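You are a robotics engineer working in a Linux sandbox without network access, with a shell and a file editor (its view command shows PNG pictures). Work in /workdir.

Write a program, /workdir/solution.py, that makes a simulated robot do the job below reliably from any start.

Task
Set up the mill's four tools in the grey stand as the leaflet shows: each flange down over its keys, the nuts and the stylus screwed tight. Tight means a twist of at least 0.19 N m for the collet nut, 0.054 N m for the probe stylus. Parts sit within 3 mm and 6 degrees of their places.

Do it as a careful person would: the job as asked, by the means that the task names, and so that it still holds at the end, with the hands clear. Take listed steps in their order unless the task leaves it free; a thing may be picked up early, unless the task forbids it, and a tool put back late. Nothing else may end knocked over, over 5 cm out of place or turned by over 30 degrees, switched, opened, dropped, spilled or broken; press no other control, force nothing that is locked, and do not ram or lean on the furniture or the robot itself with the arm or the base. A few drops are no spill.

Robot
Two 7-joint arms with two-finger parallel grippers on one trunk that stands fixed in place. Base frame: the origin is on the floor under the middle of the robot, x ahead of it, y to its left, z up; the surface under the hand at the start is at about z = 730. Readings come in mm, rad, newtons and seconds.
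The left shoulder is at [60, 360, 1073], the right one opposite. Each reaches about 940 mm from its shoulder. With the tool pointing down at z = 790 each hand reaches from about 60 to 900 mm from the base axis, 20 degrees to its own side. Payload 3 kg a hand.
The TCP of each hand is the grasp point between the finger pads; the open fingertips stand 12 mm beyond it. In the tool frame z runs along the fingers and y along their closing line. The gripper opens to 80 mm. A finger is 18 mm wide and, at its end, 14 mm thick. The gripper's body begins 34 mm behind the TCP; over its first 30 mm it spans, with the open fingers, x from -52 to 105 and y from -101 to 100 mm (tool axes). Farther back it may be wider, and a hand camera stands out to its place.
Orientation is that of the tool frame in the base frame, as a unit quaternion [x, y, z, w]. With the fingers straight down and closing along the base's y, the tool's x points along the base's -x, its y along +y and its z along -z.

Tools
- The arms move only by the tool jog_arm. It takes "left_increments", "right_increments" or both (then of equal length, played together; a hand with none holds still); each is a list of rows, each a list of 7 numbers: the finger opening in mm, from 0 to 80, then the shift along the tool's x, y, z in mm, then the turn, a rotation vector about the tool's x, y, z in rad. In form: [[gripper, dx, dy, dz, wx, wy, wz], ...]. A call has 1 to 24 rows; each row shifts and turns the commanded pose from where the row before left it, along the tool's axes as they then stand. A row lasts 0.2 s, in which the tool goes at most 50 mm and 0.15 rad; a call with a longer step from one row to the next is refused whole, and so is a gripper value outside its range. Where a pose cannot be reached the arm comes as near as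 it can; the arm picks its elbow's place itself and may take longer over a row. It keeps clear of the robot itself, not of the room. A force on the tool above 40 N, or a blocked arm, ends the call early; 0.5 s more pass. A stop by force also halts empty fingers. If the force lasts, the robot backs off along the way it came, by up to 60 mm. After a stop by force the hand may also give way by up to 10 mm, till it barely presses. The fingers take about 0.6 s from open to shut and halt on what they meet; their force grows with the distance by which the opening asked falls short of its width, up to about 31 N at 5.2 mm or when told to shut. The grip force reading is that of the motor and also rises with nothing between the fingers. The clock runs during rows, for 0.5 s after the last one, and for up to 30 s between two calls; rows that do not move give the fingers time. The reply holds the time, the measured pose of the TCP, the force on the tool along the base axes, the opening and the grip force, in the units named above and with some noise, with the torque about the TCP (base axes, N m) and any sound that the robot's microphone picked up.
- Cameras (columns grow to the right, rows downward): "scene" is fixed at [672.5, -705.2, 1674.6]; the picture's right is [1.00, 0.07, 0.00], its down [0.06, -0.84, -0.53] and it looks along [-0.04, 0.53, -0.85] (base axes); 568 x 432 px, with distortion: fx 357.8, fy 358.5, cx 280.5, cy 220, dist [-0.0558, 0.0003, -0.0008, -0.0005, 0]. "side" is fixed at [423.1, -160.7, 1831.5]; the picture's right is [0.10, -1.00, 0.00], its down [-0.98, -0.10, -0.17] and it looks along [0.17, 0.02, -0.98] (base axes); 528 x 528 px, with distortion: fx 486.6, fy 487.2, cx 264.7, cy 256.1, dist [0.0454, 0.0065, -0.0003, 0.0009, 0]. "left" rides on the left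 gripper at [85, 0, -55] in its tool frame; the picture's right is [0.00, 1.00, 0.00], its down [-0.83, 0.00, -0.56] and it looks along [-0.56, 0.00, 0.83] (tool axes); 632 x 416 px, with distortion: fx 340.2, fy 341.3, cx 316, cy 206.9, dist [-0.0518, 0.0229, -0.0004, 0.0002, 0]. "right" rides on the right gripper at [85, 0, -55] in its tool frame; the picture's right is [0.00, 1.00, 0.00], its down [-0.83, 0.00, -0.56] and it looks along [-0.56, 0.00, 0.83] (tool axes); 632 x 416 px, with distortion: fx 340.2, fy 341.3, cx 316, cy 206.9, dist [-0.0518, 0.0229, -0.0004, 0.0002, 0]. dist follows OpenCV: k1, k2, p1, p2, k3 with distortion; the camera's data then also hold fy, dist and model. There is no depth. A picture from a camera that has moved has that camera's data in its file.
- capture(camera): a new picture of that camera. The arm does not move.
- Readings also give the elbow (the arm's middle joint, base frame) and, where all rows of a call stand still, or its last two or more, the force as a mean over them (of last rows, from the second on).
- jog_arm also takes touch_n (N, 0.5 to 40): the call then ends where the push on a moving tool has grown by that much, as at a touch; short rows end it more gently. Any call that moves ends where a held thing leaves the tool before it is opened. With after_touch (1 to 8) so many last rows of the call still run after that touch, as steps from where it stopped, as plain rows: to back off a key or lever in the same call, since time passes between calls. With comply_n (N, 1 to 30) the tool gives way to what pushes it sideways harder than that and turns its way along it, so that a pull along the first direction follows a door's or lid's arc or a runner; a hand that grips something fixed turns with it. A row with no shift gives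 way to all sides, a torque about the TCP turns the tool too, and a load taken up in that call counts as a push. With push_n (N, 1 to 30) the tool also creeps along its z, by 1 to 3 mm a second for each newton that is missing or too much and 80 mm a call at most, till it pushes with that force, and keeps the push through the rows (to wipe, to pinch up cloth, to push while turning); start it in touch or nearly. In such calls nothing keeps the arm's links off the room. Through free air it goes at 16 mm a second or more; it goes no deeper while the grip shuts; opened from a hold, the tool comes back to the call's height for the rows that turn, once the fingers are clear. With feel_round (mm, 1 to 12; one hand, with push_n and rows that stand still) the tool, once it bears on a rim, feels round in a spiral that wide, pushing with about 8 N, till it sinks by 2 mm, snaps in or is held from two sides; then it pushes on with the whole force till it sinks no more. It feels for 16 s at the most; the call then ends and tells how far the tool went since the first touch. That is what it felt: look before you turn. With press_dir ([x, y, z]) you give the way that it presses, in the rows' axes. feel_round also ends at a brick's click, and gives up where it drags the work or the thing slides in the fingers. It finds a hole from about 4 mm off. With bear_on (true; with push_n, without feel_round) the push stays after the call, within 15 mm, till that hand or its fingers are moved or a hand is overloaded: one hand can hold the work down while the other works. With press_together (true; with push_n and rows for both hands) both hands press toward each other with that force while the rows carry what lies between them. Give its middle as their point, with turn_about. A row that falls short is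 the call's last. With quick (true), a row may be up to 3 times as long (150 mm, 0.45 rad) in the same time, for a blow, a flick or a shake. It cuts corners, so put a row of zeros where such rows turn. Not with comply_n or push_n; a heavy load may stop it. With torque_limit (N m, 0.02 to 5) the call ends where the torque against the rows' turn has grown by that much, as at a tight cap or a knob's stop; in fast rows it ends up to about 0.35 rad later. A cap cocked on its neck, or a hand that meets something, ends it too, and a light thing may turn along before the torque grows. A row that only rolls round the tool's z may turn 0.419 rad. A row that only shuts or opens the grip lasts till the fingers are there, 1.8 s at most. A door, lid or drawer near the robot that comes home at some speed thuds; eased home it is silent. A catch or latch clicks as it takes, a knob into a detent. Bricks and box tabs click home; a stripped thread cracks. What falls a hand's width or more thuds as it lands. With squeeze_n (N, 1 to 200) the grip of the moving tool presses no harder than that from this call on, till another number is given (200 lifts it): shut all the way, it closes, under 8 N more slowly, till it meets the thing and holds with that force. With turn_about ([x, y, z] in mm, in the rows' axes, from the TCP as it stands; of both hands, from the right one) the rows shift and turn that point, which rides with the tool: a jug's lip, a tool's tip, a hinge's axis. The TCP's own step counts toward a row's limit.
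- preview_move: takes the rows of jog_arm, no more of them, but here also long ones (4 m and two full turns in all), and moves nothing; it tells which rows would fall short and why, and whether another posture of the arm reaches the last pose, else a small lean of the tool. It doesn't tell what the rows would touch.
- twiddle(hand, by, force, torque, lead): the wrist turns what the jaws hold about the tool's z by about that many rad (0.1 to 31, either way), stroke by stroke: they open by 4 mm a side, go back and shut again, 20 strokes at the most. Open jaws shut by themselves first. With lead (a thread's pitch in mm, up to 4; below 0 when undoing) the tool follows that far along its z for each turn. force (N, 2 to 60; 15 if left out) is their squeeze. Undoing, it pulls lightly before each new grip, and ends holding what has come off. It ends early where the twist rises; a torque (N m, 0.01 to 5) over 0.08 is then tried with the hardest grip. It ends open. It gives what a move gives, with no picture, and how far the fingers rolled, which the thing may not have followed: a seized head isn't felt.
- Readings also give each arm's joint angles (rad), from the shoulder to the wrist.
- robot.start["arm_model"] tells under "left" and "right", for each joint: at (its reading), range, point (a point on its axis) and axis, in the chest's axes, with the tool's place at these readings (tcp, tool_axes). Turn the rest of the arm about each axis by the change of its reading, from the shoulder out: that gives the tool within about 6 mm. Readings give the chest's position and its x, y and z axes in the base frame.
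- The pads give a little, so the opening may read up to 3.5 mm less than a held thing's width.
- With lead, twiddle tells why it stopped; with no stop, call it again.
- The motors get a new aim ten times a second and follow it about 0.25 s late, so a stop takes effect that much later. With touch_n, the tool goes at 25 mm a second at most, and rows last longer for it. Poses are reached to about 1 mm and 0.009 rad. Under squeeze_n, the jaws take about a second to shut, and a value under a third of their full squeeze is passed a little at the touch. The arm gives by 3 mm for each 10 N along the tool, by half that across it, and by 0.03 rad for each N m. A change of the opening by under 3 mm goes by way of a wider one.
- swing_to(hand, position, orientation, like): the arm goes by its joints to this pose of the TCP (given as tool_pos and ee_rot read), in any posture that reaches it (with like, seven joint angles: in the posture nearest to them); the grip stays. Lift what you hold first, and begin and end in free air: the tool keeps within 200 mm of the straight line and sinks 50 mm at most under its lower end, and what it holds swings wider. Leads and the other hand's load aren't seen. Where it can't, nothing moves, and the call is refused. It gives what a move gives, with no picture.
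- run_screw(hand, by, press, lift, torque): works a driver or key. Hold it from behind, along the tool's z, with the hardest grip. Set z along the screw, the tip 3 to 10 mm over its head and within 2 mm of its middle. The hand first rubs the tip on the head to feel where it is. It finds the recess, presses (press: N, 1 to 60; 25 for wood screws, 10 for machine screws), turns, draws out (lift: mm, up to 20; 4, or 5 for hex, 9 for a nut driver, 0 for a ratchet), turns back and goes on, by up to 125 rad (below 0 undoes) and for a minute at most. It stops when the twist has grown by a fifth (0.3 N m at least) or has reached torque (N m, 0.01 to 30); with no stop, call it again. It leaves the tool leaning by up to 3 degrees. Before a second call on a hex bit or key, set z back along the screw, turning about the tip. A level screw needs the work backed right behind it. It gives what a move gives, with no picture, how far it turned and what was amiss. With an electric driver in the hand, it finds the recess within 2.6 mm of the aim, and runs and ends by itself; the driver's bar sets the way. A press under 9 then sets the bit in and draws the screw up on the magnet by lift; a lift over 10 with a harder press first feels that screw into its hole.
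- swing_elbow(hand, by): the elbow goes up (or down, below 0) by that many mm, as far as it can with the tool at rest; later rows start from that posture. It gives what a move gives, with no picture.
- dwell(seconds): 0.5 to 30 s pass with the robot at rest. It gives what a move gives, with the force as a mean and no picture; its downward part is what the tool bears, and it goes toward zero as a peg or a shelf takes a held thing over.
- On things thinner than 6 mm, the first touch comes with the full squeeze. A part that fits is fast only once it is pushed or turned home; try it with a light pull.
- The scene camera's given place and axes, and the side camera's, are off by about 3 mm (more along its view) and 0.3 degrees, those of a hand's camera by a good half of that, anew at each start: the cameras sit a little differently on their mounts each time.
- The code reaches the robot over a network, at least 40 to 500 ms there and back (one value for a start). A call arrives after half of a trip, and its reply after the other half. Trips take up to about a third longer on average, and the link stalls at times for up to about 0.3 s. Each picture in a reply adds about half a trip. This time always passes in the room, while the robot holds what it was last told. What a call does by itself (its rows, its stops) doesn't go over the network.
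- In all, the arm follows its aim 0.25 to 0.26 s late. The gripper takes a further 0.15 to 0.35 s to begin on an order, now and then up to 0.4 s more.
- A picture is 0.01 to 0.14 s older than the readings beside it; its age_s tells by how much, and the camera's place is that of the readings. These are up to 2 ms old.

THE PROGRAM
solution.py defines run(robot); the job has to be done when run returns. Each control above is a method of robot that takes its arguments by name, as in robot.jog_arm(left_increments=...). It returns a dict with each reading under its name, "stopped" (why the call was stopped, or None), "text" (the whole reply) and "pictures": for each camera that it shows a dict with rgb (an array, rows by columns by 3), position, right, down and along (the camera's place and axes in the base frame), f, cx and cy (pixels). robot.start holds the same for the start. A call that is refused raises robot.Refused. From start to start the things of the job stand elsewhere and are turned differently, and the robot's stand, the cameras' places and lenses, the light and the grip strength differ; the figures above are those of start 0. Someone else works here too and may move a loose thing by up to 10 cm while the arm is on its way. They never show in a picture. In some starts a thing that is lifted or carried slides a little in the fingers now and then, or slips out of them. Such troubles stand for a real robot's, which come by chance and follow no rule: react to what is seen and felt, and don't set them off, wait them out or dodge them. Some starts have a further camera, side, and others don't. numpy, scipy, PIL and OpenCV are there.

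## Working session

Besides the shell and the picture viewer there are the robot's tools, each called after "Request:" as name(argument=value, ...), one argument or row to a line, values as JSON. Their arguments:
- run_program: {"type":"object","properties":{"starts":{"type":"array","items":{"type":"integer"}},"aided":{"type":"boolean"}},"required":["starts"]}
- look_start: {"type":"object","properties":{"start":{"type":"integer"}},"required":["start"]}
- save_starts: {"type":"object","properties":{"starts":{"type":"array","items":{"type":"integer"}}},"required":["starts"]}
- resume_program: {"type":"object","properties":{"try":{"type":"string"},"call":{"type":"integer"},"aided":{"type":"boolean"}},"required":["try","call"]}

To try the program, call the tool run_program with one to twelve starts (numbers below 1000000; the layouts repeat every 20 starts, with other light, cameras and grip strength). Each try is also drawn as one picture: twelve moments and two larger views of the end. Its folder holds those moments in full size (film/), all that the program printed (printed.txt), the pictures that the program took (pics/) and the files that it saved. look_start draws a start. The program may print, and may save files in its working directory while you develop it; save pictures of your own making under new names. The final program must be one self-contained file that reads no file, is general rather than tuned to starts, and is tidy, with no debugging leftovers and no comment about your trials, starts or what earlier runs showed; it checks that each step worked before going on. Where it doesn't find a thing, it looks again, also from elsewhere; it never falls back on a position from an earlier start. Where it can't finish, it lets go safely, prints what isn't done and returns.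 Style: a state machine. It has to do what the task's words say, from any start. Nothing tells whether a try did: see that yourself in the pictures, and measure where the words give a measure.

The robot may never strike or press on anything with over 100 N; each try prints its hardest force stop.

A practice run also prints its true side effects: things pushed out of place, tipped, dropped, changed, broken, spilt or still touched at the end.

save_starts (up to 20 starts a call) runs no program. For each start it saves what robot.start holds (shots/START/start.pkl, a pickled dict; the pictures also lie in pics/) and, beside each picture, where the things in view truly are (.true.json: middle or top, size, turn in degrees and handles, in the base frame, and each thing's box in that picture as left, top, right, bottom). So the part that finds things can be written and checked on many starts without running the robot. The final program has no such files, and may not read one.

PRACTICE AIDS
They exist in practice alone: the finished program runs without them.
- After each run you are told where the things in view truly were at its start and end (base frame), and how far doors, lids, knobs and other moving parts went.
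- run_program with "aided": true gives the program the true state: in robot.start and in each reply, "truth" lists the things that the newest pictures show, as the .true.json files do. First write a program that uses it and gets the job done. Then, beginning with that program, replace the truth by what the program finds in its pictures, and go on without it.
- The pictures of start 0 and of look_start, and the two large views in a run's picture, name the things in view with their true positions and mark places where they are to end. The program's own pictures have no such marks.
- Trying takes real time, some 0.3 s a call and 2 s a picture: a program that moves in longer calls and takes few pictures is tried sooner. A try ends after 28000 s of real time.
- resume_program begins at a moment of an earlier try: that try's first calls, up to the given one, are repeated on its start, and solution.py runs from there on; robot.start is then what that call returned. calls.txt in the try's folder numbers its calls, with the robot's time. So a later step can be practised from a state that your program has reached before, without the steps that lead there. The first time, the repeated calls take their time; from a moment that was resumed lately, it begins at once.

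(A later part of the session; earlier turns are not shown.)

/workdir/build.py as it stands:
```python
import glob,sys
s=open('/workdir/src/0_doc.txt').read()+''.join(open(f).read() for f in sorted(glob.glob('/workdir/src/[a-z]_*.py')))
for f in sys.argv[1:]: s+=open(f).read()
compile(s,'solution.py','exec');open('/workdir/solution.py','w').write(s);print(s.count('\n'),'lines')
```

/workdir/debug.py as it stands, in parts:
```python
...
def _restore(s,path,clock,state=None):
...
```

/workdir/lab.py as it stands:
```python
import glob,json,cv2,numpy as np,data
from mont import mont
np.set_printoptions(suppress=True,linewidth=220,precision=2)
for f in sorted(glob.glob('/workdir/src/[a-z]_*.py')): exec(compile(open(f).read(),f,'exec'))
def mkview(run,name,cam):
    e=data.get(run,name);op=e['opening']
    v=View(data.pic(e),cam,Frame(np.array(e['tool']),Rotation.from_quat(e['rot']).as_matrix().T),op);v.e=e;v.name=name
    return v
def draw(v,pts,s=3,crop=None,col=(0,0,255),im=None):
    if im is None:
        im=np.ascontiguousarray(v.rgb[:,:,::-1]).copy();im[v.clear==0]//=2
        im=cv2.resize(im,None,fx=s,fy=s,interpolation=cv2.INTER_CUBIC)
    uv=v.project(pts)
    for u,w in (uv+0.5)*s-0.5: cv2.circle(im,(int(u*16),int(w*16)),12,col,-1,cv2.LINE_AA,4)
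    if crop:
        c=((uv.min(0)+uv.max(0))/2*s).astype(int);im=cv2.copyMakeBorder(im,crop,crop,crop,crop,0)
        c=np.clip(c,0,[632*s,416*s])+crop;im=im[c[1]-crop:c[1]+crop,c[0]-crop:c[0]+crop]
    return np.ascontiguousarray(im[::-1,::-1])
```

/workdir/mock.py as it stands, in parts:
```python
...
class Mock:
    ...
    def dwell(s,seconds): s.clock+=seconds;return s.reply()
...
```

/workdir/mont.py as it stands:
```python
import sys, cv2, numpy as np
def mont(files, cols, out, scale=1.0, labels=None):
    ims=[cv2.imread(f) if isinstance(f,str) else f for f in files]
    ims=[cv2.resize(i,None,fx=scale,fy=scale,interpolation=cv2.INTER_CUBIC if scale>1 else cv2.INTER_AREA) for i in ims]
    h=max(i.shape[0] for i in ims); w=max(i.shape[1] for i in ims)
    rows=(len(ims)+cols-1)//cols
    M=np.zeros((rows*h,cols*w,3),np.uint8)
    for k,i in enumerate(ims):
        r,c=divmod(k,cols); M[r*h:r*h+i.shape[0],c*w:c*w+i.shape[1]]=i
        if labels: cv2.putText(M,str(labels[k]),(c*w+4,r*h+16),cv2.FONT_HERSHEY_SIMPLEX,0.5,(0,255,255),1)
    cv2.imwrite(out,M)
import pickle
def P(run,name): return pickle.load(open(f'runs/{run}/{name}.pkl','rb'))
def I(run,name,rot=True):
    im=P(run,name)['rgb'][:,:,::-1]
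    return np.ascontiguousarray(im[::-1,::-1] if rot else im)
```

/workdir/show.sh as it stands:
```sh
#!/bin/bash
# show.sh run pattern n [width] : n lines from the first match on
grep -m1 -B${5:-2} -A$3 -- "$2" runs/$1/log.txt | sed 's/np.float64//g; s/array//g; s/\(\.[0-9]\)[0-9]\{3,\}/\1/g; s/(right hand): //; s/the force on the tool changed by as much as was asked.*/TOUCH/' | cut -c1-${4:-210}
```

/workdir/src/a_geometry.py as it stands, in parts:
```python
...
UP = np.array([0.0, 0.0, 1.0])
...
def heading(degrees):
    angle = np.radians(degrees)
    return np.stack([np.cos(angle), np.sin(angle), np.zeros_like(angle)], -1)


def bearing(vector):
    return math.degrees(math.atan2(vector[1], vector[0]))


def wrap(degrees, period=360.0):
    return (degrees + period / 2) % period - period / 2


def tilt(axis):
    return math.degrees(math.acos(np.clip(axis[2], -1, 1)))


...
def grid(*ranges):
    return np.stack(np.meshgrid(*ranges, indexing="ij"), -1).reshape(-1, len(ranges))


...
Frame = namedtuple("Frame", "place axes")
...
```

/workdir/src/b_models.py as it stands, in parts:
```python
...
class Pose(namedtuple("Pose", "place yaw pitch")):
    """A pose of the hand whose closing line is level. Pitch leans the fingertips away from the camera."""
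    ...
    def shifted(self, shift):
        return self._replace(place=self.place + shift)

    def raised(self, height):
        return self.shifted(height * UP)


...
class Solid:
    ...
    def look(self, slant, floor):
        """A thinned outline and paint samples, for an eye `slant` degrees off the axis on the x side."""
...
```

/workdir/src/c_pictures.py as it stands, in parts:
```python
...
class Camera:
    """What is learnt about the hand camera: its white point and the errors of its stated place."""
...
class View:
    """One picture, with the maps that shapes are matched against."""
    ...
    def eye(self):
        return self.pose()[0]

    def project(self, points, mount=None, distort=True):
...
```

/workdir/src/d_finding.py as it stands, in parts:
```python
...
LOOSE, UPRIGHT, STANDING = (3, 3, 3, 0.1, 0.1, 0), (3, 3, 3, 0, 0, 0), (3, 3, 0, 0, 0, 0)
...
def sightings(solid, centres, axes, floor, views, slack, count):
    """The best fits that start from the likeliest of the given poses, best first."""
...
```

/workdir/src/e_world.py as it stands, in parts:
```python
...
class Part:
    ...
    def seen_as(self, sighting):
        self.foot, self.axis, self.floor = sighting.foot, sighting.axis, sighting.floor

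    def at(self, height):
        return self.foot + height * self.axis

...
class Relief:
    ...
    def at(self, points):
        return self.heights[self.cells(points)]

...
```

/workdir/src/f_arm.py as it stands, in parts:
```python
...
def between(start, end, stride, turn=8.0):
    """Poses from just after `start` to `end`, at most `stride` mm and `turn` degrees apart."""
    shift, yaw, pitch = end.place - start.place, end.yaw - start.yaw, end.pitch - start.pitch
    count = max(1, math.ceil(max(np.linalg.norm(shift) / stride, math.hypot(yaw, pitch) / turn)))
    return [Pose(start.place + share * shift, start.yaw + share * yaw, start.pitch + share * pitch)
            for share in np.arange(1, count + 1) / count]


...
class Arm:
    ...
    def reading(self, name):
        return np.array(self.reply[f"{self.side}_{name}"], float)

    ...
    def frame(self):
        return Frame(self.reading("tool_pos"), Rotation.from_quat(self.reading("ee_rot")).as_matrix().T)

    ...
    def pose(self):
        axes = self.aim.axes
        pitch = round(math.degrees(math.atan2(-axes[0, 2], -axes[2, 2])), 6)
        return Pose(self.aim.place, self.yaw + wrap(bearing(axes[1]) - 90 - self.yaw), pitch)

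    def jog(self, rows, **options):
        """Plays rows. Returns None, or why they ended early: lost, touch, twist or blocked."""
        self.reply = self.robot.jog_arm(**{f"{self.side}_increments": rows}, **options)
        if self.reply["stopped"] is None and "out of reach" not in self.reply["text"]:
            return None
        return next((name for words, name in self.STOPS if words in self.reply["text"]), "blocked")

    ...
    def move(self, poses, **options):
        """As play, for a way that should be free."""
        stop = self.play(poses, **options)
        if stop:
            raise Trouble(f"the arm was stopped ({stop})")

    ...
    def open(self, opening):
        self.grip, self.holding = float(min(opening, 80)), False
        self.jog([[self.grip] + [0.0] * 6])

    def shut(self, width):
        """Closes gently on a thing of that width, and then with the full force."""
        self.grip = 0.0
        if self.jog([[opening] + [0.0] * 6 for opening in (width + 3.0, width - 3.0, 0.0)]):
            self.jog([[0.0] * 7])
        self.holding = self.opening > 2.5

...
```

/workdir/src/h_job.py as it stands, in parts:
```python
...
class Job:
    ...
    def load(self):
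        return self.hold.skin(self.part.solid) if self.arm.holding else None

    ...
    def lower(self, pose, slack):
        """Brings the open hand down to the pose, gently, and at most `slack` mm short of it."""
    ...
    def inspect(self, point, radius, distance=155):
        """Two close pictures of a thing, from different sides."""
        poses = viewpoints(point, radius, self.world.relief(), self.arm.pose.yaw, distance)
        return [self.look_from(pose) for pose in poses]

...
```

View /workdir/runs/016_start13/film.png

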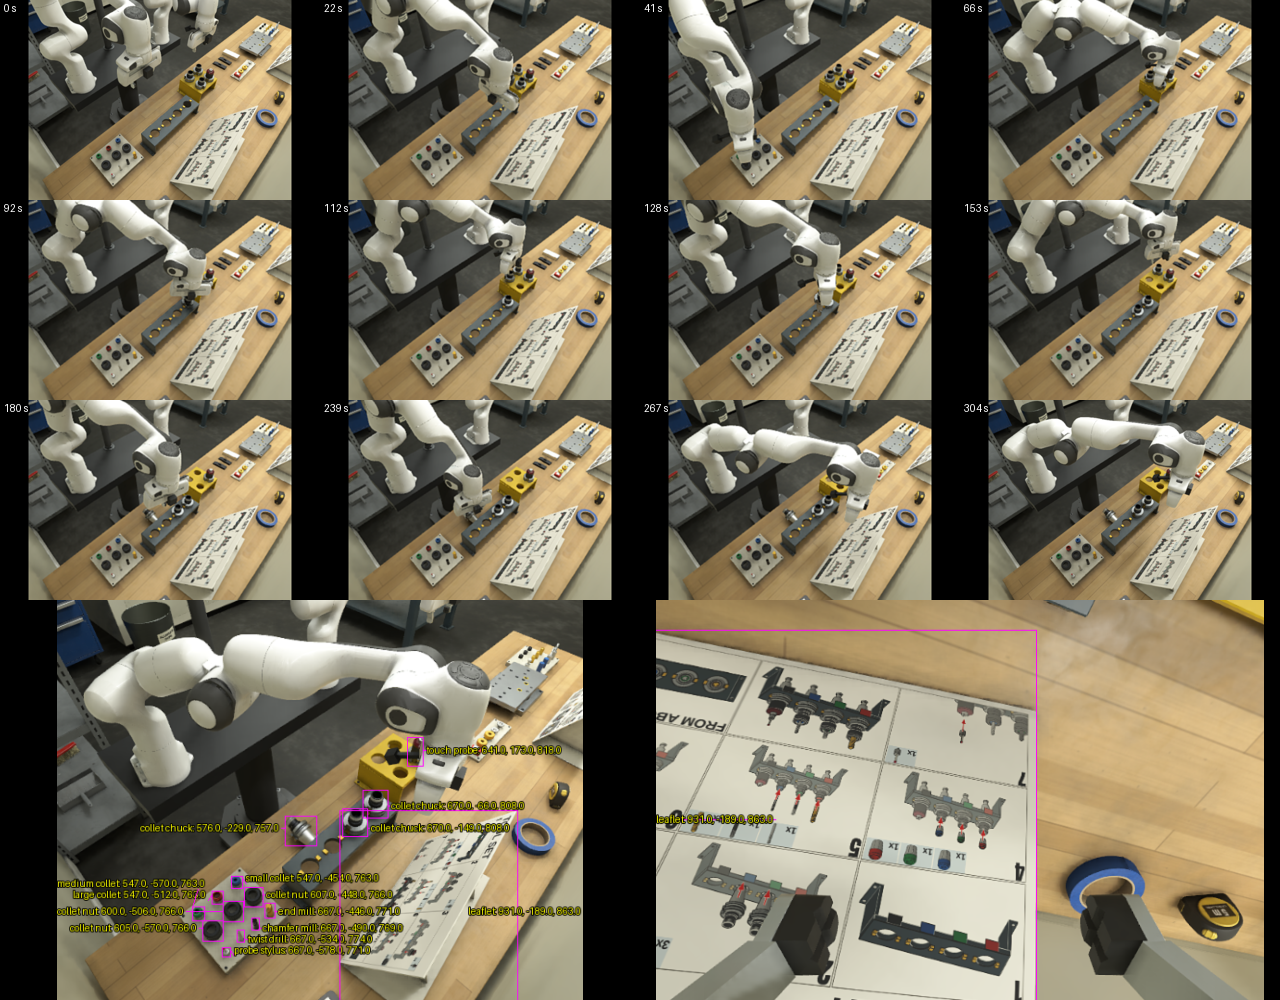

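```bash
cd /workdir && ./show.sh 016_start13 "Dropped" 32 230 22; ./show.sh 016_start1 "Dropped" 22 230 14
```

```text
  SEEN True centre [ 670.1 -148.1  808. ] foot z 734.8 tilt 0.0 bearing 0 slot 89.5 TRUE [670.0, -149.0, 808.0] yaw -91.0 tilt 0 z [735.0, 882.0]
 149.6 #70 STATE judge ('chuck', 1) att 1
 149.6 #70 STATE choose ('chuck', 1) att 1
 149.6 #70 STATE locate ('chuck', 2) att 0
    153.2 #71 8  [560.3 174.9 921.7] yaw -29 p 0 F [0.0, -0.9, 0.2] Tz -0.06 op 79.8 j7 1.372 
    153.2 #72 picture 21
    156.8 #73 10  [562.8 172.8 922.6] yaw 44 p 0 F [0.0, -0.3, -0.1] Tz -0.02 op 79.8 j7 0.168 
    156.8 #74 picture 22
  refined score 0.54 -> 0.57 [557.6 173.3 735.4] tilt 0.5 floor 88
  SEEN True centre [558.9 173.6 808. ] foot z 734.8 tilt 0.0 bearing 0 slot 115.0 TRUE [559.0, 173.0, 808.0] yaw -65.0 tilt 0 z [735.0, 882.0]
 156.8 #74 STATE judge ('chuck', 2) att 0
 156.8 #74 STATE grasp ('chuck', 2) att 1
  GRIP Pose(place=([558.9, 173.6, 875.8]), yaw=(10.0), pitch=0.0) op 48.5 merit -0.1 hold Hold(foot=([  0.,   0., 141.]), axis=([ 0.,  0., -1.]), slot=(105.0)) Landing(yaw=(-14.9), last_yaw=(-14.9), short=(0.0)) 
    160.2 #76 5  [564.5 174.6 908.1] yaw 9 p 0 F [0.9, 0.4, -0.1] Tz 0.01 op 48.6 j7 0.752 
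    161.8 #77 3 {'touch_n': 6} [564.4 174.6 893.1] yaw 9 p 0 F [-0.9, 0.0, 0.7] Tz -0.01 op 48.6 j7 0.75 
    163.7 #78 5 {'touch_n': 6} [558.4 175.6 875.2] yaw 9 p 0 F [1.1, -0.2, -0.1] Tz 0.02 op 48.6 j7 0.761 
    165.6 #79 3  [559.  173.8 874.9] yaw 9 p 0 F [2.3, -2.3, -0.4] Tz -0.01 op 30.5 j7 0.761 
 165.6 #79 STATE lift ('chuck', 2) att 1
    170.7 #80 20 {'touch_n': 22} [557.7 175.4 971.7] yaw 9 p 0 F [0.2, 0.4, -9.4] Tz 0.01 op 30.5 j7 0.747 
 170.7 #80 STATE carry ('chuck', 2) att 1
    176.7 #81 22  [ 663.1 -231.6  982. ] yaw -16 p 0 F [1.1, 0.1, -0.8] Tz 0.01 op 0.1 j7 0.485 ['heard: thud', 'stopped in row 22 the held thing left the tool; the commanded pose is now the measured one']
    177.9 #82 1  [ 663.1 -231.6  982. ] yaw -16 p 0 F [0.7, -0.7, -0.4] Tz -0.01 op 0.1 j7 0.485 
  TROUBLE Dropped('it slipped out of the fingers')
 177.9 #82 STATE recover ('chuck', 2) att 1
    179.9 #83 1  [ 663.1 -231.6  982. ] yaw -16 p 0 F [-0.2, 0.4, 0.5] Tz -0.04 op 9.9 j7 0.485 
    181.0 #84 1  [ 662.9 -231.9  992. ] yaw -16 p 0 F [0.0, 0.2, 0.1] Tz -0.03 op 9.9 j7 0.485 
 181.0 #84 STATE verify ('chuck', 2) att 2
    182.9 #85 2  [ 666.6 -227.6  925.9] yaw -19 p -0 F [0.0, -0.1, -0.1] Tz 0.0 op 80.0 j7 0.545 
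    182.9 #86 picture 23
    186.8 #87 10  [ 669.  -231.7  925.4] yaw 54 p -0 F [-0.4, -0.2, -0.4] Tz -0.01 op 80.0 j7 -0.675 
    186.8 #88 picture 24
  SEEN False centre [ 669.8 -230.4  808. ] foot z 734.8 tilt 0.0 bearing 0 slot 115.0 TRUE [670.0, -149.0, 808.0] yaw -91.0 tilt 0 z [735.0, 882.0]
 186.8 #88 STATE search ('chuck', 2) att 2
    191.7 #89 8  [ 600.9 -479.9 1101.4] yaw -0 p -20 F [1.3, -0.1, -0.5] Tz 0.01 op 80.0 j7 -0.199 
    191.7 #90 picture 25
    194.8 #91 7  [ 601.  -180.4 1100.7] yaw 0 p -20 F [0.3, -0.4, 0.1] Tz -0.04 op 80.0 j7 0.298 
    194.8 #92 picture 26
    197.9 #93 7  [ 589.4   90.8 1099.3] yaw -0 p -20 F [-1.0, 1.2, 0.1] Tz 0.02 op 80.0 j7 0.724 
    197.9 #94 picture 27
    202.5 #95 15  [ 595.5 -531.6  924.6] yaw 60 p -10 F [0.0, 0.5, 1.0] Tz -0.01 op 80.0 j7 -1.175 
    202.5 #96 picture 28
    206.3 #97 10  [ 581.2 -505.7  925.1] yaw -15 p -10 F [0.7, -0.3, 0.1] Tz -0.01 op 80.0 j7 -0.04 
    206.3 #98 picture 29
  cpu search 47.3
  LEADS [ 646.5 -225.7  738.6] [(0.31, ([ 786.4, -352.8,  839.2])), (0.27, ([813.9,  -1.4, 863.5])), (0.27, ([ 809.3, -326.7,  851.7])), (0.27, ([ 657.7, -148.9,  809.9]))]
  cpu search 47.3
 206.3 #98 STATE locate ('chuck', 2) att 5
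    239.3 #99 7  [ 574.6 -227.7  828.9] yaw -17 p 0 F [0.5, 0.1, -0.1] Tz -0.02 op 80.0 j7 0.555 
    239.3 #100 picture 30
    243.1 #101 11  [ 564.9 -243.7  855.3] yaw 56 p -0 F [-0.3, -0.1, -0.7] Tz -0.02 op 80.0 j7 -0.674 
    243.1 #102 picture 31
  SEEN False centre [ 575.6 -229.   756.3] foot z 738.6 tilt 76.0 bearing -177 slot 115.0 TRUE [576.0, -229.0, 757.0] yaw -81.0 tilt 76 z [699.0, 815.0]
    248.4 #103 10  [ 839.3 -373.6  865.9] yaw -3 p 0 F [-0.5, -0.8, -0.1] Tz -0.02 op 80.0 j7 0.023 
    248.4 #104 picture 32
    252.4 #105 12  [ 822.8 -415.9  928.8] yaw 70 p -0 F [-0.1, 0.5, 1.0] Tz 0.0 op 80.0 j7 -1.237 
  refined score 0.60 -> 0.59 [558.2 172.9 735.4] tilt 0.5 floor 88
  SEEN True centre [559.4 173.  808.1] foot z 734.9 tilt 0.0 bearing 0 slot 115.5 TRUE [559.0, 173.0, 808.0] yaw -65.0 tilt 0 z [735.0, 882.0]
 136.7 #69 STATE judge ('chuck', 2) att 0
 136.7 #69 STATE grasp ('chuck', 2) att 1
  GRIP Pose(place=([559.4, 173. , 875.9]), yaw=(10.5), pitch=0.0) op 48.5 merit -0.0 hold Hold(foot=([  0.,   0., 141.]), axis=([ 0.,  0., -1.]), slot=(105.0)) Landing(yaw=(-15.0), last_yaw=(-15.0), short=(0.0)) 
    139.7 #71 5  [559.9 173.6 910.3] yaw 11 p -0 F [0.2, -0.1, -0.1] Tz 0.04 op 48.4 j7 0.703 
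    141.0 #72 3 {'touch_n': 6} [559.5 174.2 896.7] yaw 11 p -0 F [-0.2, 0.7, 0.5] Tz 0.0 op 48.4 j7 0.702 
    143.0 #73 6 {'touch_n': 6} [559.1 172.5 876.6] yaw 11 p -0 F [-0.3, 0.5, 0.7] Tz 0.0 op 48.4 j7 0.703 
    145.3 #74 3  [559.  172.8 876.8] yaw 11 p -0 F [-0.5, 0.3, -0.2] Tz -0.07 op 30.6 j7 0.705 
 145.3 #74 STATE lift ('chuck', 2) att 1
    150.1 #75 20 {'touch_n': 22} [558.8 171.8 973.1] yaw 11 p -0 F [0.0, -0.1, -9.5] Tz 0.04 op 30.6 j7 0.691 
 150.1 #75 STATE carry ('chuck', 2) att 1
    155.8 #76 22  [ 668.2 -230.5  984.5] yaw -15 p -0 F [-0.6, -0.2, 0.0] Tz -0.01 op 0.2 j7 0.456 ['heard: thud', 'stopped in row 22 the held thing left the tool; the commanded pose is now the measured one']
    156.8 #77 1  [ 668.1 -230.5  984.4] yaw -15 p -0 F [0.8, 0.2, 0.5] Tz 0.01 op 0.2 j7 0.456 
  TROUBLE Dropped('it slipped out of the fingers')
 156.8 #77 STATE recover ('chuck', 2) att 1
    158.1 #78 1  [ 668.1 -230.5  984.4] yaw -15 p -0 F [0.1, -1.0, 0.5] Tz -0.01 op 10.0 j7 0.456 
    159.2 #79 1  [ 668.9 -230.9  994.5] yaw -15 p -0 F [-0.3, 0.8, 0.1] Tz -0.05 op 10.0 j7 0.456 
 159.2 #79 STATE verify ('chuck', 2) att 2
    161.0 #80 2  [ 668.6 -231.1  926.4] yaw -19 p -0 F [-0.8, -0.5, -1.0] Tz -0.04 op 79.5 j7 0.524 
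    161.0 #81 picture 22
    164.2 #82 10  [ 668.2 -233.1  926.4] yaw 54 p -0 F [-0.1, 0.7, 0.3] Tz 0.0 op 79.5 j7 -0.691 
    164.2 #83 picture 23
  SEEN False centre [ 670.1 -231.3  808.1] foot z 734.9 tilt 0.0 bearing 0 slot 115.5 TRUE [670.0, -150.0, 808.0] yaw -90.0 tilt 0 z [735.0, 882.0]
 164.2 #83 STATE search ('chuck', 2) att 2
    168.8 #84 8  [ 600.2 -479.9 1100. ] yaw 0 p -20 F [0.5, 1.5, -0.9] Tz 0.02 op 79.5 j7 -0.204 
    168.8 #85 picture 24
    171.4 #86 7  [ 599.1 -178.8 1101.2] yaw 0 p -20 F [-0.8, -0.7, 0.0] Tz -0.01 op 79.5 j7 0.291 
    171.4 #87 picture 25
    174.8 #88 7  [ 592.    88.5 1100. ] yaw 0 p -20 F [-0.5, 0.2, -0.3] Tz -0.02 op 79.5 j7 0.712 
    174.8 #89 picture 26
    180.0 #90 15  [ 591.9 -530.6  924.4] yaw 60 p -10 F [0.6, -0.5, 0.5] Tz -0.02 op 79.5 j7 -1.173 
    180.0 #91 picture 27
    184.1 #92 10  [ 582.1 -506.9  925.1] yaw -15 p -10 F [-0.2, 0.0, 0.2] Tz -0.02 op 79.5 j7 -0.044 
    184.1 #93 picture 28
  cpu search 51.3
  LEADS [681.8 365.6 870.3] [(0.26, ([ 829. , -138.9,  834.3])), (0.25, ([843.6,  29.3, 816.7])), (0.25, ([673.3, -96.4, 818. ])), (0.24, ([845.5,  81.4, 823.3]))]
```

```bash
cd /workdir && ls shots | head -30; cat > t_free.py <<'E'
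from lab import *
import pickle,os
ims=[];L=[]
for s in sorted(os.listdir('shots'),key=int)[:20]:
    st=pickle.load(open(f'shots/{s}/start.pkl','rb'))
    p=st['pictures']['scene'];v=View(p,Camera(),Frame(np.zeros(3),np.eye(3)),80)
    xs=np.arange(1050,400,-2.5);ys=np.arange(450,-950,-2.5)
    P=grid(xs,ys,[730.]);uv=v.project(P).reshape(len(xs),len(ys),2).astype(np.float32)
    im=cv2.remap(np.ascontiguousarray(p['rgb'][:,:,::-1]),uv[...,0],uv[...,1],cv2.INTER_LINEAR)
    for x in (490,):cv2.line(im,(0,int((1050-x)/2.5)),(len(ys),int((1050-x)/2.5)),(0,0,255),1)
    cv2.circle(im,(int((450+700)/2.5),int((1050-590)/2.5)),4,(255,0,0),1)
    ims.append(im);L.append(s)
mont(ims[:12],3,'v/free.png',0.9,L)
E
python t_free.py
```

```text
0
1
10
11
12
13
14
15
16
17
18
19
2
3
4
5
6
7
8
9
```

View /workdir/v/free.png

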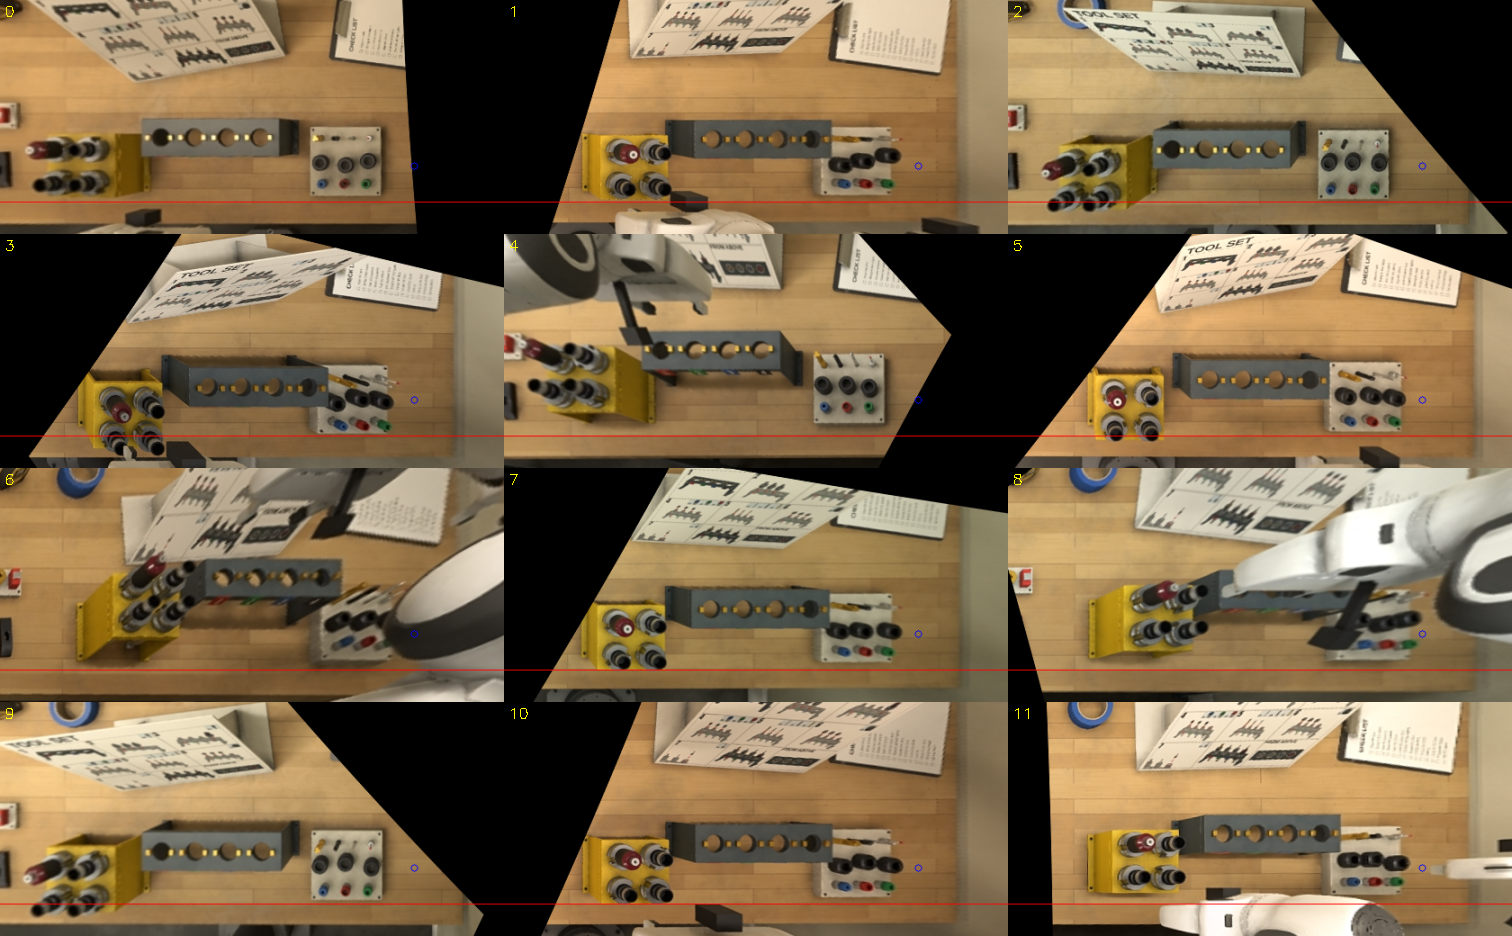

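```bash
cd /workdir && sed -n 80,88p runs/016_start13/calls.txt | cut -c1-150; cat > exp/a1.py <<'E'
def _T(J,tag,name='chuck'):
    J.arm.look(J.camera)
    J.arm.reply=J.robot.dwell(seconds=0.5)
    T=[x for x in J.robot.truth if name in x['name']]
    x=min(T,key=lambda x:np.linalg.norm(np.array(x['centre'])-J.arm.frame.place)) if T else None
    print(tag,'tcp',J.arm.frame.place,'p %.0f'%J.arm.pose.pitch,'op',J.arm.opening,'F',J.arm.reading('force'),'T',J.arm.reading('ft_torque').tolist(),x and (x['centre'],x['yaw'],x['tilt']))
def _MAIN(J):
    _restore(J,'/workdir/runs/016_start13',186.8,'search');arm=J.arm
    arm.aim=arm.frame
    p=J.part;ax=heading(-177)*math.sin(math.radians(76))+UP*math.cos(math.radians(76));p.axis=ax;p.foot=np.array([575.6,-229,756.3])-73.2*ax;p.floor=-1
    g=Pose(p.at(133)+2*UP,3.0,0.0);arm.grip=55.0
    J.lower(g,3);arm.shut(32);_T(J,'gripped')
    arm.move(between(arm.pose,arm.pose.shifted([-30,0,10]),10));_T(J,'pulled')
    for k in range(4):
        arm.move(between(arm.pose,arm.pose.raised(35),10));_T(J,'up%d'%k)
    for sq in (20,14,10,8,6):
        arm.jog([[0.0]*7]*5,squeeze_n=sq);_T(J,'sq%d'%sq)
        if arm.opening<5: break
E
python build.py debug.py exp/a1.py
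```

```text
80 170.7 s jog_arm
81 176.7 s jog_arm
82 177.9 s jog_arm
83 179.9 s jog_arm
84 181.0 s jog_arm
85 182.9 s jog_arm
86 183.5 s capture
87 186.8 s jog_arm
88 187.1 s capture
1747 lines
```

Request:
resume_program(
  try="016_start13",
  call=88,
  aided=true,
)

```text
start 13: the program ran to its end; ended at 188 s after 2 calls; force stops 0; side effects: tl chuck0 is still touched; picture: runs/017_start13/film.png
truly, at the start (base frame, mm): collet chuck middle [559.0, 173.0, 808.0], turned -65.0 degrees; large collet middle [547.0, -512.0, 763.0], turned -90.0 degrees; end mill middle [667.0, -446.0, 771.0], turned -90.0 degrees; collet chuck middle [559.0, 91.0, 808.0], turned -125.0 degrees; medium collet middle [547.0, -570.0, 763.0], turned -90.0 degrees; chamfer mill middle [667.0, -490.0, 769.0], turned -90.0 degrees; collet chuck middle [641.0, 91.0, 808.0], turned -30.0 degrees; small collet middle [547.0, -454.0, 763.0], turned -90.0 degrees; twist drill middle [667.0, -534.0, 774.0], turned -90.0 degrees; touch probe middle [641.0, 173.0, 818.0], turned -75.0 degrees; collet nut middle [607.0, -448.0, 766.0], turned -90.0 degrees; collet nut middle [600.0, -506.0, 766.0], turned -87.0 degrees; collet nut middle [605.0, -570.0, 766.0], turned -87.0 degrees; probe stylus middle [667.0, -578.0, 771.0], turned -90.0 degrees; toe strap middle [581.0, 433.0, 737.0], turned 3.0 degrees; setting block middle [730.0, 418.0, 748.0], turned 0.0 degrees
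truly, at the end (base frame, mm): collet chuck middle [540.0, -183.0, 756.0], turned 66.0 degrees; large collet middle [547.0, -512.0, 763.0], turned -90.0 degrees; end mill middle [667.0, -446.0, 771.0], turned -90.0 degrees; collet chuck middle [670.0, -149.0, 808.0], turned -91.0 degrees; medium collet middle [547.0, -570.0, 763.0], turned -90.0 degrees; chamfer mill middle [667.0, -490.0, 769.0], turned -90.0 degrees; collet chuck middle [670.0, -66.0, 808.0], turned -89.0 degrees; small collet middle [547.0, -454.0, 763.0], turned -90.0 degrees; twist drill middle [667.0, -534.0, 774.0], turned -90.0 degrees; touch probe middle [641.0, 173.0, 818.0], turned -75.0 degrees; collet nut middle [607.0, -448.0, 766.0], turned -90.0 degrees; collet nut middle [600.0, -506.0, 766.0], turned -87.0 degrees; collet nut middle [605.0, -570.0, 766.0], turned -87.0 degrees; probe stylus middle [667.0, -578.0, 771.0], turned -90.0 degrees; toe strap middle [581.0, 505.0, 737.0], turned -2.0 degrees; toe strap middle [581.0, 433.0, 737.0], turned 3.0 degrees
Traceback (most recent call last):
  File "solution.py", line 1722, in run
    try: _MAIN(J)
         ~~~~~^^^
  File "solution.py", line 1741, in _MAIN
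    J.lower(g,3);arm.shut(32);_T(J,'gripped')
    ~~~~~~~^^^^^
  File "solution.py", line 1243, in lower
    raise Trouble("the fingers met something")
<run_path>.Trouble: the fingers met something

clock 187.5 calls 2 pictures 0
```

```bash
cd /workdir && cat runs/017_start13/log.txt | head; python - <<'E'
import json
L=json.load(open('runs/016_start13/log.json'))
for x in L[30]['truth']: print(x)
L=json.load(open('runs/016_start1/log.json'))
for x in L[25]['truth']:
    if 'chuck' in x['name']: print(x)
E
```

```text
    185.6 #1 8  [ 518.8 -232.4  819.5] yaw 3 p -0 F [-0.6, -0.6, -0.1] Tz 0.02 op 54.9 j7 0.246 
    187.5 #2 3 {'touch_n': 6} [ 518.3 -231.9  806.3] yaw 3 p -0 F [0.3, -1.1, 0.2] Tz 0.0 op 54.8 j7 0.25 ['stopped in row 3 (right hand): the force on the tool changed by as much as was asked; the commanded pose now l']
Traceback (most recent call last):
  File "solution.py", line 1722, in run
    try: _MAIN(J)
         ~~~~~^^^
  File "solution.py", line 1741, in _MAIN
    J.lower(g,3);arm.shut(32);_T(J,'gripped')
    ~~~~~~~^^^^^
  File "solution.py", line 1243, in lower
{'name': 'collet chuck', 'centre': [576.0, -229.0, 757.0], 'size': [61.0, 62.0, 147.0], 'yaw': -81.0, 'tilt': 76, 'foot_top_z': [699.0, 815.0]}
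{'name': 'large collet', 'centre': [547.0, -512.0, 763.0], 'size': [25.0, 25.0, 35.0], 'yaw': -90.0, 'tilt': 0, 'foot_top_z': [746.0, 781.0]}
{'name': 'end mill', 'centre': [667.0, -446.0, 771.0], 'size': [16.0, 16.0, 74.0], 'yaw': -90.0, 'tilt': 0, 'foot_top_z': [734.0, 808.0]}
{'name': 'collet chuck', 'centre': [670.0, -149.0, 808.0], 'size': [61.0, 62.0, 147.0], 'yaw': -91.0, 'tilt': 0, 'foot_top_z': [735.0, 882.0]}
{'name': 'medium collet', 'centre': [547.0, -570.0, 763.0], 'size': [25.0, 25.0, 35.0], 'yaw': -90.0, 'tilt': 0, 'foot_top_z': [746.0, 781.0]}
{'name': 'chamfer mill', 'centre': [667.0, -490.0, 769.0], 'size': [12.0, 12.0, 70.0], 'yaw': -90.0, 'tilt': 0, 'foot_top_z': [734.0, 804.0]}
{'name': 'collet chuck', 'centre': [670.0, -66.0, 808.0], 'size': [61.0, 62.0, 147.0], 'yaw': -89.0, 'tilt': 0, 'foot_top_z': [735.0, 882.0]}
{'name': 'small collet', 'centre': [547.0, -454.0, 763.0], 'size': [25.0, 25.0, 35.0], 'yaw': -90.0, 'tilt': 0, 'foot_top_z': [746.0, 781.0]}
{'name': 'twist drill', 'centre': [667.0, -534.0, 774.0], 'size': [8.0, 8.0, 80.0], 'yaw': -90.0, 'tilt': 0, 'foot_top_z': [734.0, 814.0]}
{'name': 'touch probe', 'centre': [641.0, 173.0, 818.0], 'size': [61.0, 62.0, 166.0], 'yaw': -75.0, 'tilt': 0, 'foot_top_z': [735.0, 901.0]}
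{'name': 'collet nut', 'centre': [607.0, -448.0, 766.0], 'size': [42.0, 42.0, 25.0], 'yaw': -90.0, 'tilt': 0, 'foot_top_z': [754.0, 779.0]}
{'name': 'collet nut', 'centre': [600.0, -506.0, 766.0], 'size': [42.0, 42.0, 25.0], 'yaw': -87.0, 'tilt': 0, 'foot_top_z': [754.0, 779.0]}
{'name': 'collet nut', 'centre': [605.0, -570.0, 766.0], 'size': [42.0, 42.0, 25.0], 'yaw': -87.0, 'tilt': 0, 'foot_top_z': [754.0, 779.0]}
{'name': 'probe stylus', 'centre': [667.0, -578.0, 771.0], 'size': [14.0, 14.0, 49.0], 'yaw': -90.0, 'tilt': 0, 'foot_top_z': [747.0, 796.0]}
{'name': 'leaflet', 'centre': [931.0, -189.0, 863.0], 'size': [420.0, 193.0, 265.0], 'yaw': -84.0, 'tilt': 0, 'foot_top_z': [730.0, 995.0]}
{'name': 'toe strap', 'centre': [581.0, 505.0, 737.0], 'size': [100.0, 30.0, 14.0], 'yaw': -2.0, 'tilt': 0, 'foot_top_z': [730.0, 744.0]}
{'name': 'collet chuck', 'centre': [579.0, -322.0, 757.0], 'size': [61.0, 62.0, 147.0], 'yaw': -71.0, 'tilt': 76, 'foot_top_z': [708.0, 805.0]}
{'name': 'collet chuck', 'centre': [670.0, -150.0, 808.0], 'size': [61.0, 62.0, 147.0], 'yaw': -90.0, 'tilt': 0, 'foot_top_z': [735.0, 882.0]}
{'name': 'collet chuck', 'centre': [670.0, -68.0, 808.0], 'size': [61.0, 62.0, 147.0], 'yaw': -90.0, 'tilt': 0, 'foot_top_z': [735.0, 882.0]}
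```

View /workdir/runs/017_start13/film.png

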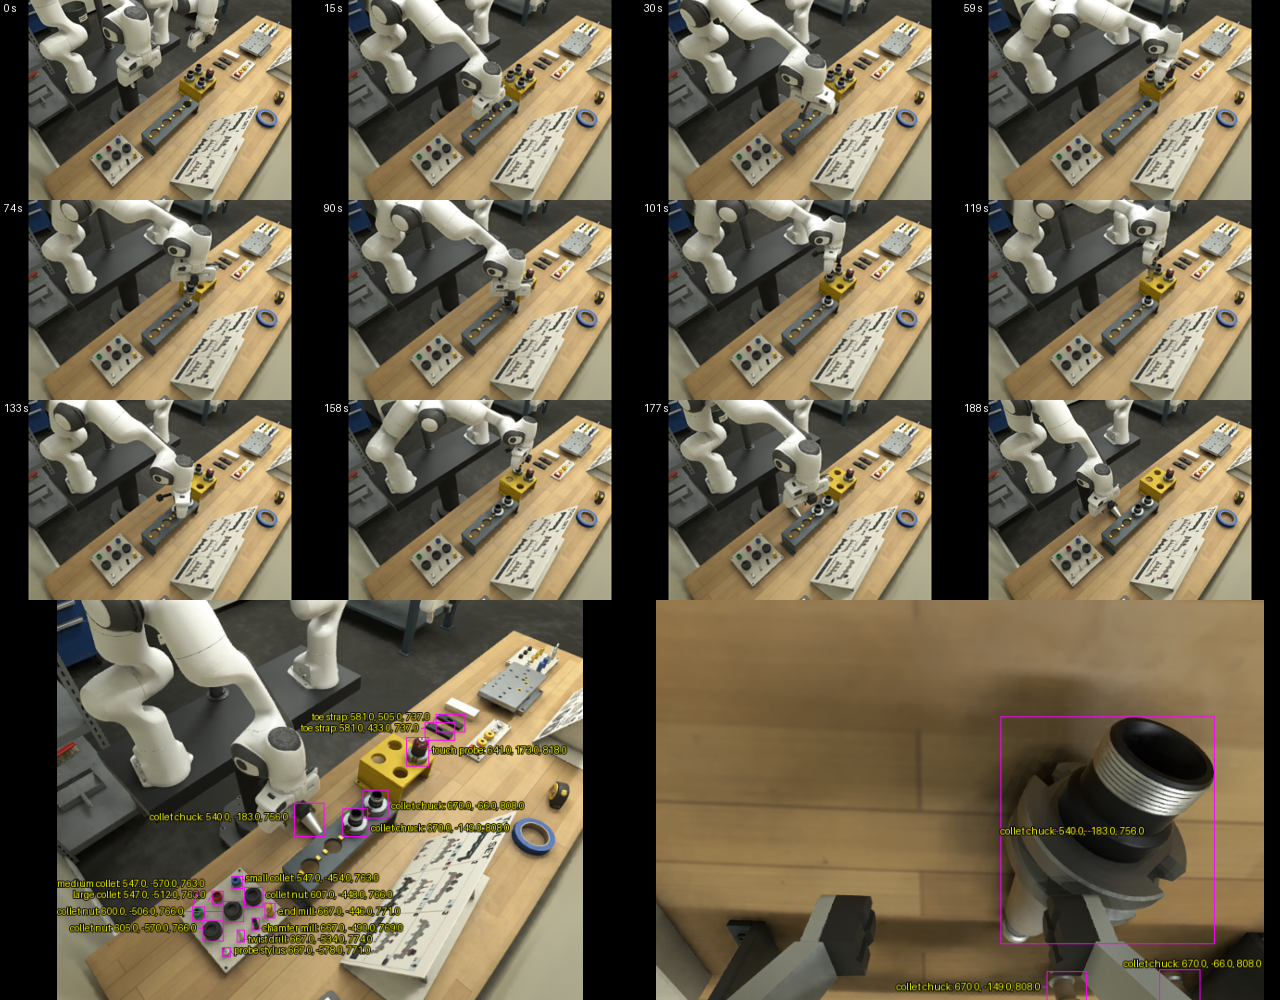

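```bash
cd /workdir && cat > exp/a1.py <<'E'
def _T(J,tag,name='chuck'):
    J.arm.look(J.camera)
    J.arm.reply=J.robot.dwell(seconds=0.5)
    T=[x for x in J.robot.truth if name in x['name']]
    x=min(T,key=lambda x:np.linalg.norm(np.array(x['centre'])-J.arm.frame.place)) if T else None
    print(tag,'tcp',J.arm.frame.place,'p %.0f'%J.arm.pose.pitch,'op',J.arm.opening,'F',J.arm.reading('force'),'T',J.arm.reading('ft_torque').tolist(),x and (x['centre'],x['yaw'],x['tilt']))
def _find(J,c):
    p=J.part;p.foot=None;views=J.inspect(np.array(c,float),31,190)
    c=min((np.array(x['centre']) for x in J.robot.truth if 'chuck' in x['name']),key=lambda x:np.linalg.norm(x-c))
    ax=heading(np.arange(0,360,3.))*math.sin(math.radians(76))+UP*math.cos(math.radians(76))
    s=sightings(p.solid,np.tile(c,(len(ax),1)),ax,-1,views,LOOSE,2)[0];p.seen_as(s);print('found',s,bearing(s.axis),tilt(s.axis))
def _MAIN(J):
    _restore(J,'/workdir/runs/016_start13',186.8,'search');arm=J.arm
    arm.aim=arm.frame;_find(J,[540,-183,756]);p=J.part
    g=Pose(p.at(133)+2*UP,wrap(bearing(p.axis)+180),0.0);arm.grip=55.0
    J.lower(g,3);arm.shut(32);_T(J,'gripped')
    for k in range(4):
        arm.move(between(arm.pose,arm.pose.raised(38),10));_T(J,'up%d'%k)
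    for sq in (20,14,10,8,6):
        arm.jog([[0.0]*7]*5,squeeze_n=sq);_T(J,'sq%d'%sq)
        if arm.opening<5: break
E
python build.py debug.py exp/a1.py
```

```text
1750 lines
```

Request:
resume_program(
  try="016_start13",
  call=88,
  aided=true,
)

```text
start 13: the program ran to its end; ended at 231 s after 34 calls; force stops 0; side effects: none; picture: runs/018_start13/film.png
truly, at the start (base frame, mm): collet chuck middle [559.0, 173.0, 808.0], turned -65.0 degrees; large collet middle [547.0, -512.0, 763.0], turned -90.0 degrees; end mill middle [667.0, -446.0, 771.0], turned -90.0 degrees; collet chuck middle [559.0, 91.0, 808.0], turned -125.0 degrees; medium collet middle [547.0, -570.0, 763.0], turned -90.0 degrees; chamfer mill middle [667.0, -490.0, 769.0], turned -90.0 degrees; collet chuck middle [641.0, 91.0, 808.0], turned -30.0 degrees; small collet middle [547.0, -454.0, 763.0], turned -90.0 degrees; twist drill middle [667.0, -534.0, 774.0], turned -90.0 degrees; touch probe middle [641.0, 173.0, 818.0], turned -75.0 degrees; collet nut middle [607.0, -448.0, 766.0], turned -90.0 degrees; collet nut middle [600.0, -506.0, 766.0], turned -87.0 degrees; collet nut middle [605.0, -570.0, 766.0], turned -87.0 degrees; probe stylus middle [667.0, -578.0, 771.0], turned -90.0 degrees; toe strap middle [581.0, 433.0, 737.0], turned 3.0 degrees; setting block middle [730.0, 418.0, 748.0], turned 0.0 degrees
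truly, at the end (base frame, mm): collet chuck middle [490.0, -176.0, 803.0], turned 38.0 degrees; large collet middle [547.0, -512.0, 763.0], turned -90.0 degrees; end mill middle [667.0, -446.0, 771.0], turned -90.0 degrees; collet chuck middle [670.0, -149.0, 808.0], turned -91.0 degrees; medium collet middle [547.0, -570.0, 763.0], turned -90.0 degrees; chamfer mill middle [667.0, -490.0, 769.0], turned -90.0 degrees; collet chuck middle [670.0, -66.0, 808.0], turned -89.0 degrees; small collet middle [547.0, -454.0, 763.0], turned -90.0 degrees; twist drill middle [667.0, -534.0, 774.0], turned -90.0 degrees; touch probe middle [641.0, 173.0, 818.0], turned -75.0 degrees; collet nut middle [607.0, -448.0, 766.0], turned -90.0 degrees; collet nut middle [600.0, -506.0, 766.0], turned -87.0 degrees; collet nut middle [605.0, -570.0, 766.0], turned -87.0 degrees; probe stylus middle [667.0, -578.0, 771.0], turned -90.0 degrees; toe strap middle [581.0, 505.0, 737.0], turned -2.0 degrees; toe strap middle [581.0, 433.0, 737.0], turned 3.0 degrees
found Sighting(score=0.43627377152012603, foot=array([ 610.2, -193. ,  738.9]), axis=array([-1. ,  0.1,  0.2]), floor=-1) 173.204147472927 75.7600915356975
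gripped tcp [ 481.4 -177.9  773.9] p 0 op 31.4 F [ 0.9  0.4 -1.3] T [-0.05, -0.01, 0.02] ([541.0, -185.0, 757.0], 65.0, 76)
up0 tcp [ 481.6 -178.8  811.7] p 0 op 30.5 F [ 0.   0.8 -7.6] T [0.06, 0.22, 0.0] ([536.0, -186.0, 775.0], 55.0, 58)
up1 tcp [ 481.5 -179.3  849. ] p 0 op 30.6 F [ 0.3  0.9 -9.6] T [0.03, 0.29, 0.0] ([527.0, -185.0, 799.0], 47.0, 45)
up2 tcp [ 482.4 -177.8  887.7] p 0 op 30.6 F [ 0.4 -0.6 -9.4] T [0.06, 0.3, -0.01] ([521.0, -182.0, 832.0], 44.0, 36)
up3 tcp [ 482.3 -178.3  925.7] p 0 op 30.6 F [-0.1  0.5 -9.6] T [0.06, 0.29, -0.02] ([519.0, -183.0, 868.0], 43.0, 34)
sq20 tcp [ 482.  -178.7  925.5] p 0 op 30.6 F [-0.1  0.1 -9.8] T [-0.05, 0.14, 0.02] ([499.0, -181.0, 858.0], 39.0, 14)
sq14 tcp [ 482.3 -178.5  925.6] p 0 op 30.6 F [ 0.4  0.5 -8.9] T [0.03, 0.04, -0.01] ([490.0, -179.0, 855.0], 38.0, 6)
sq10 tcp [ 482.3 -178.5  925.6] p 0 op 30.6 F [ 0.7  0.4 -9.3] T [0.02, 0.05, 0.01] ([489.0, -179.0, 855.0], 38.0, 5)
sq8 tcp [ 483.9 -178.   930. ] p 0 op 0.0 F [-0.7  0.1 -0.1] T [-0.01, -0.01, 0.0] ([490.0, -176.0, 804.0], 38.0, 0)
clock 230.8 calls 34 pictures 11
```

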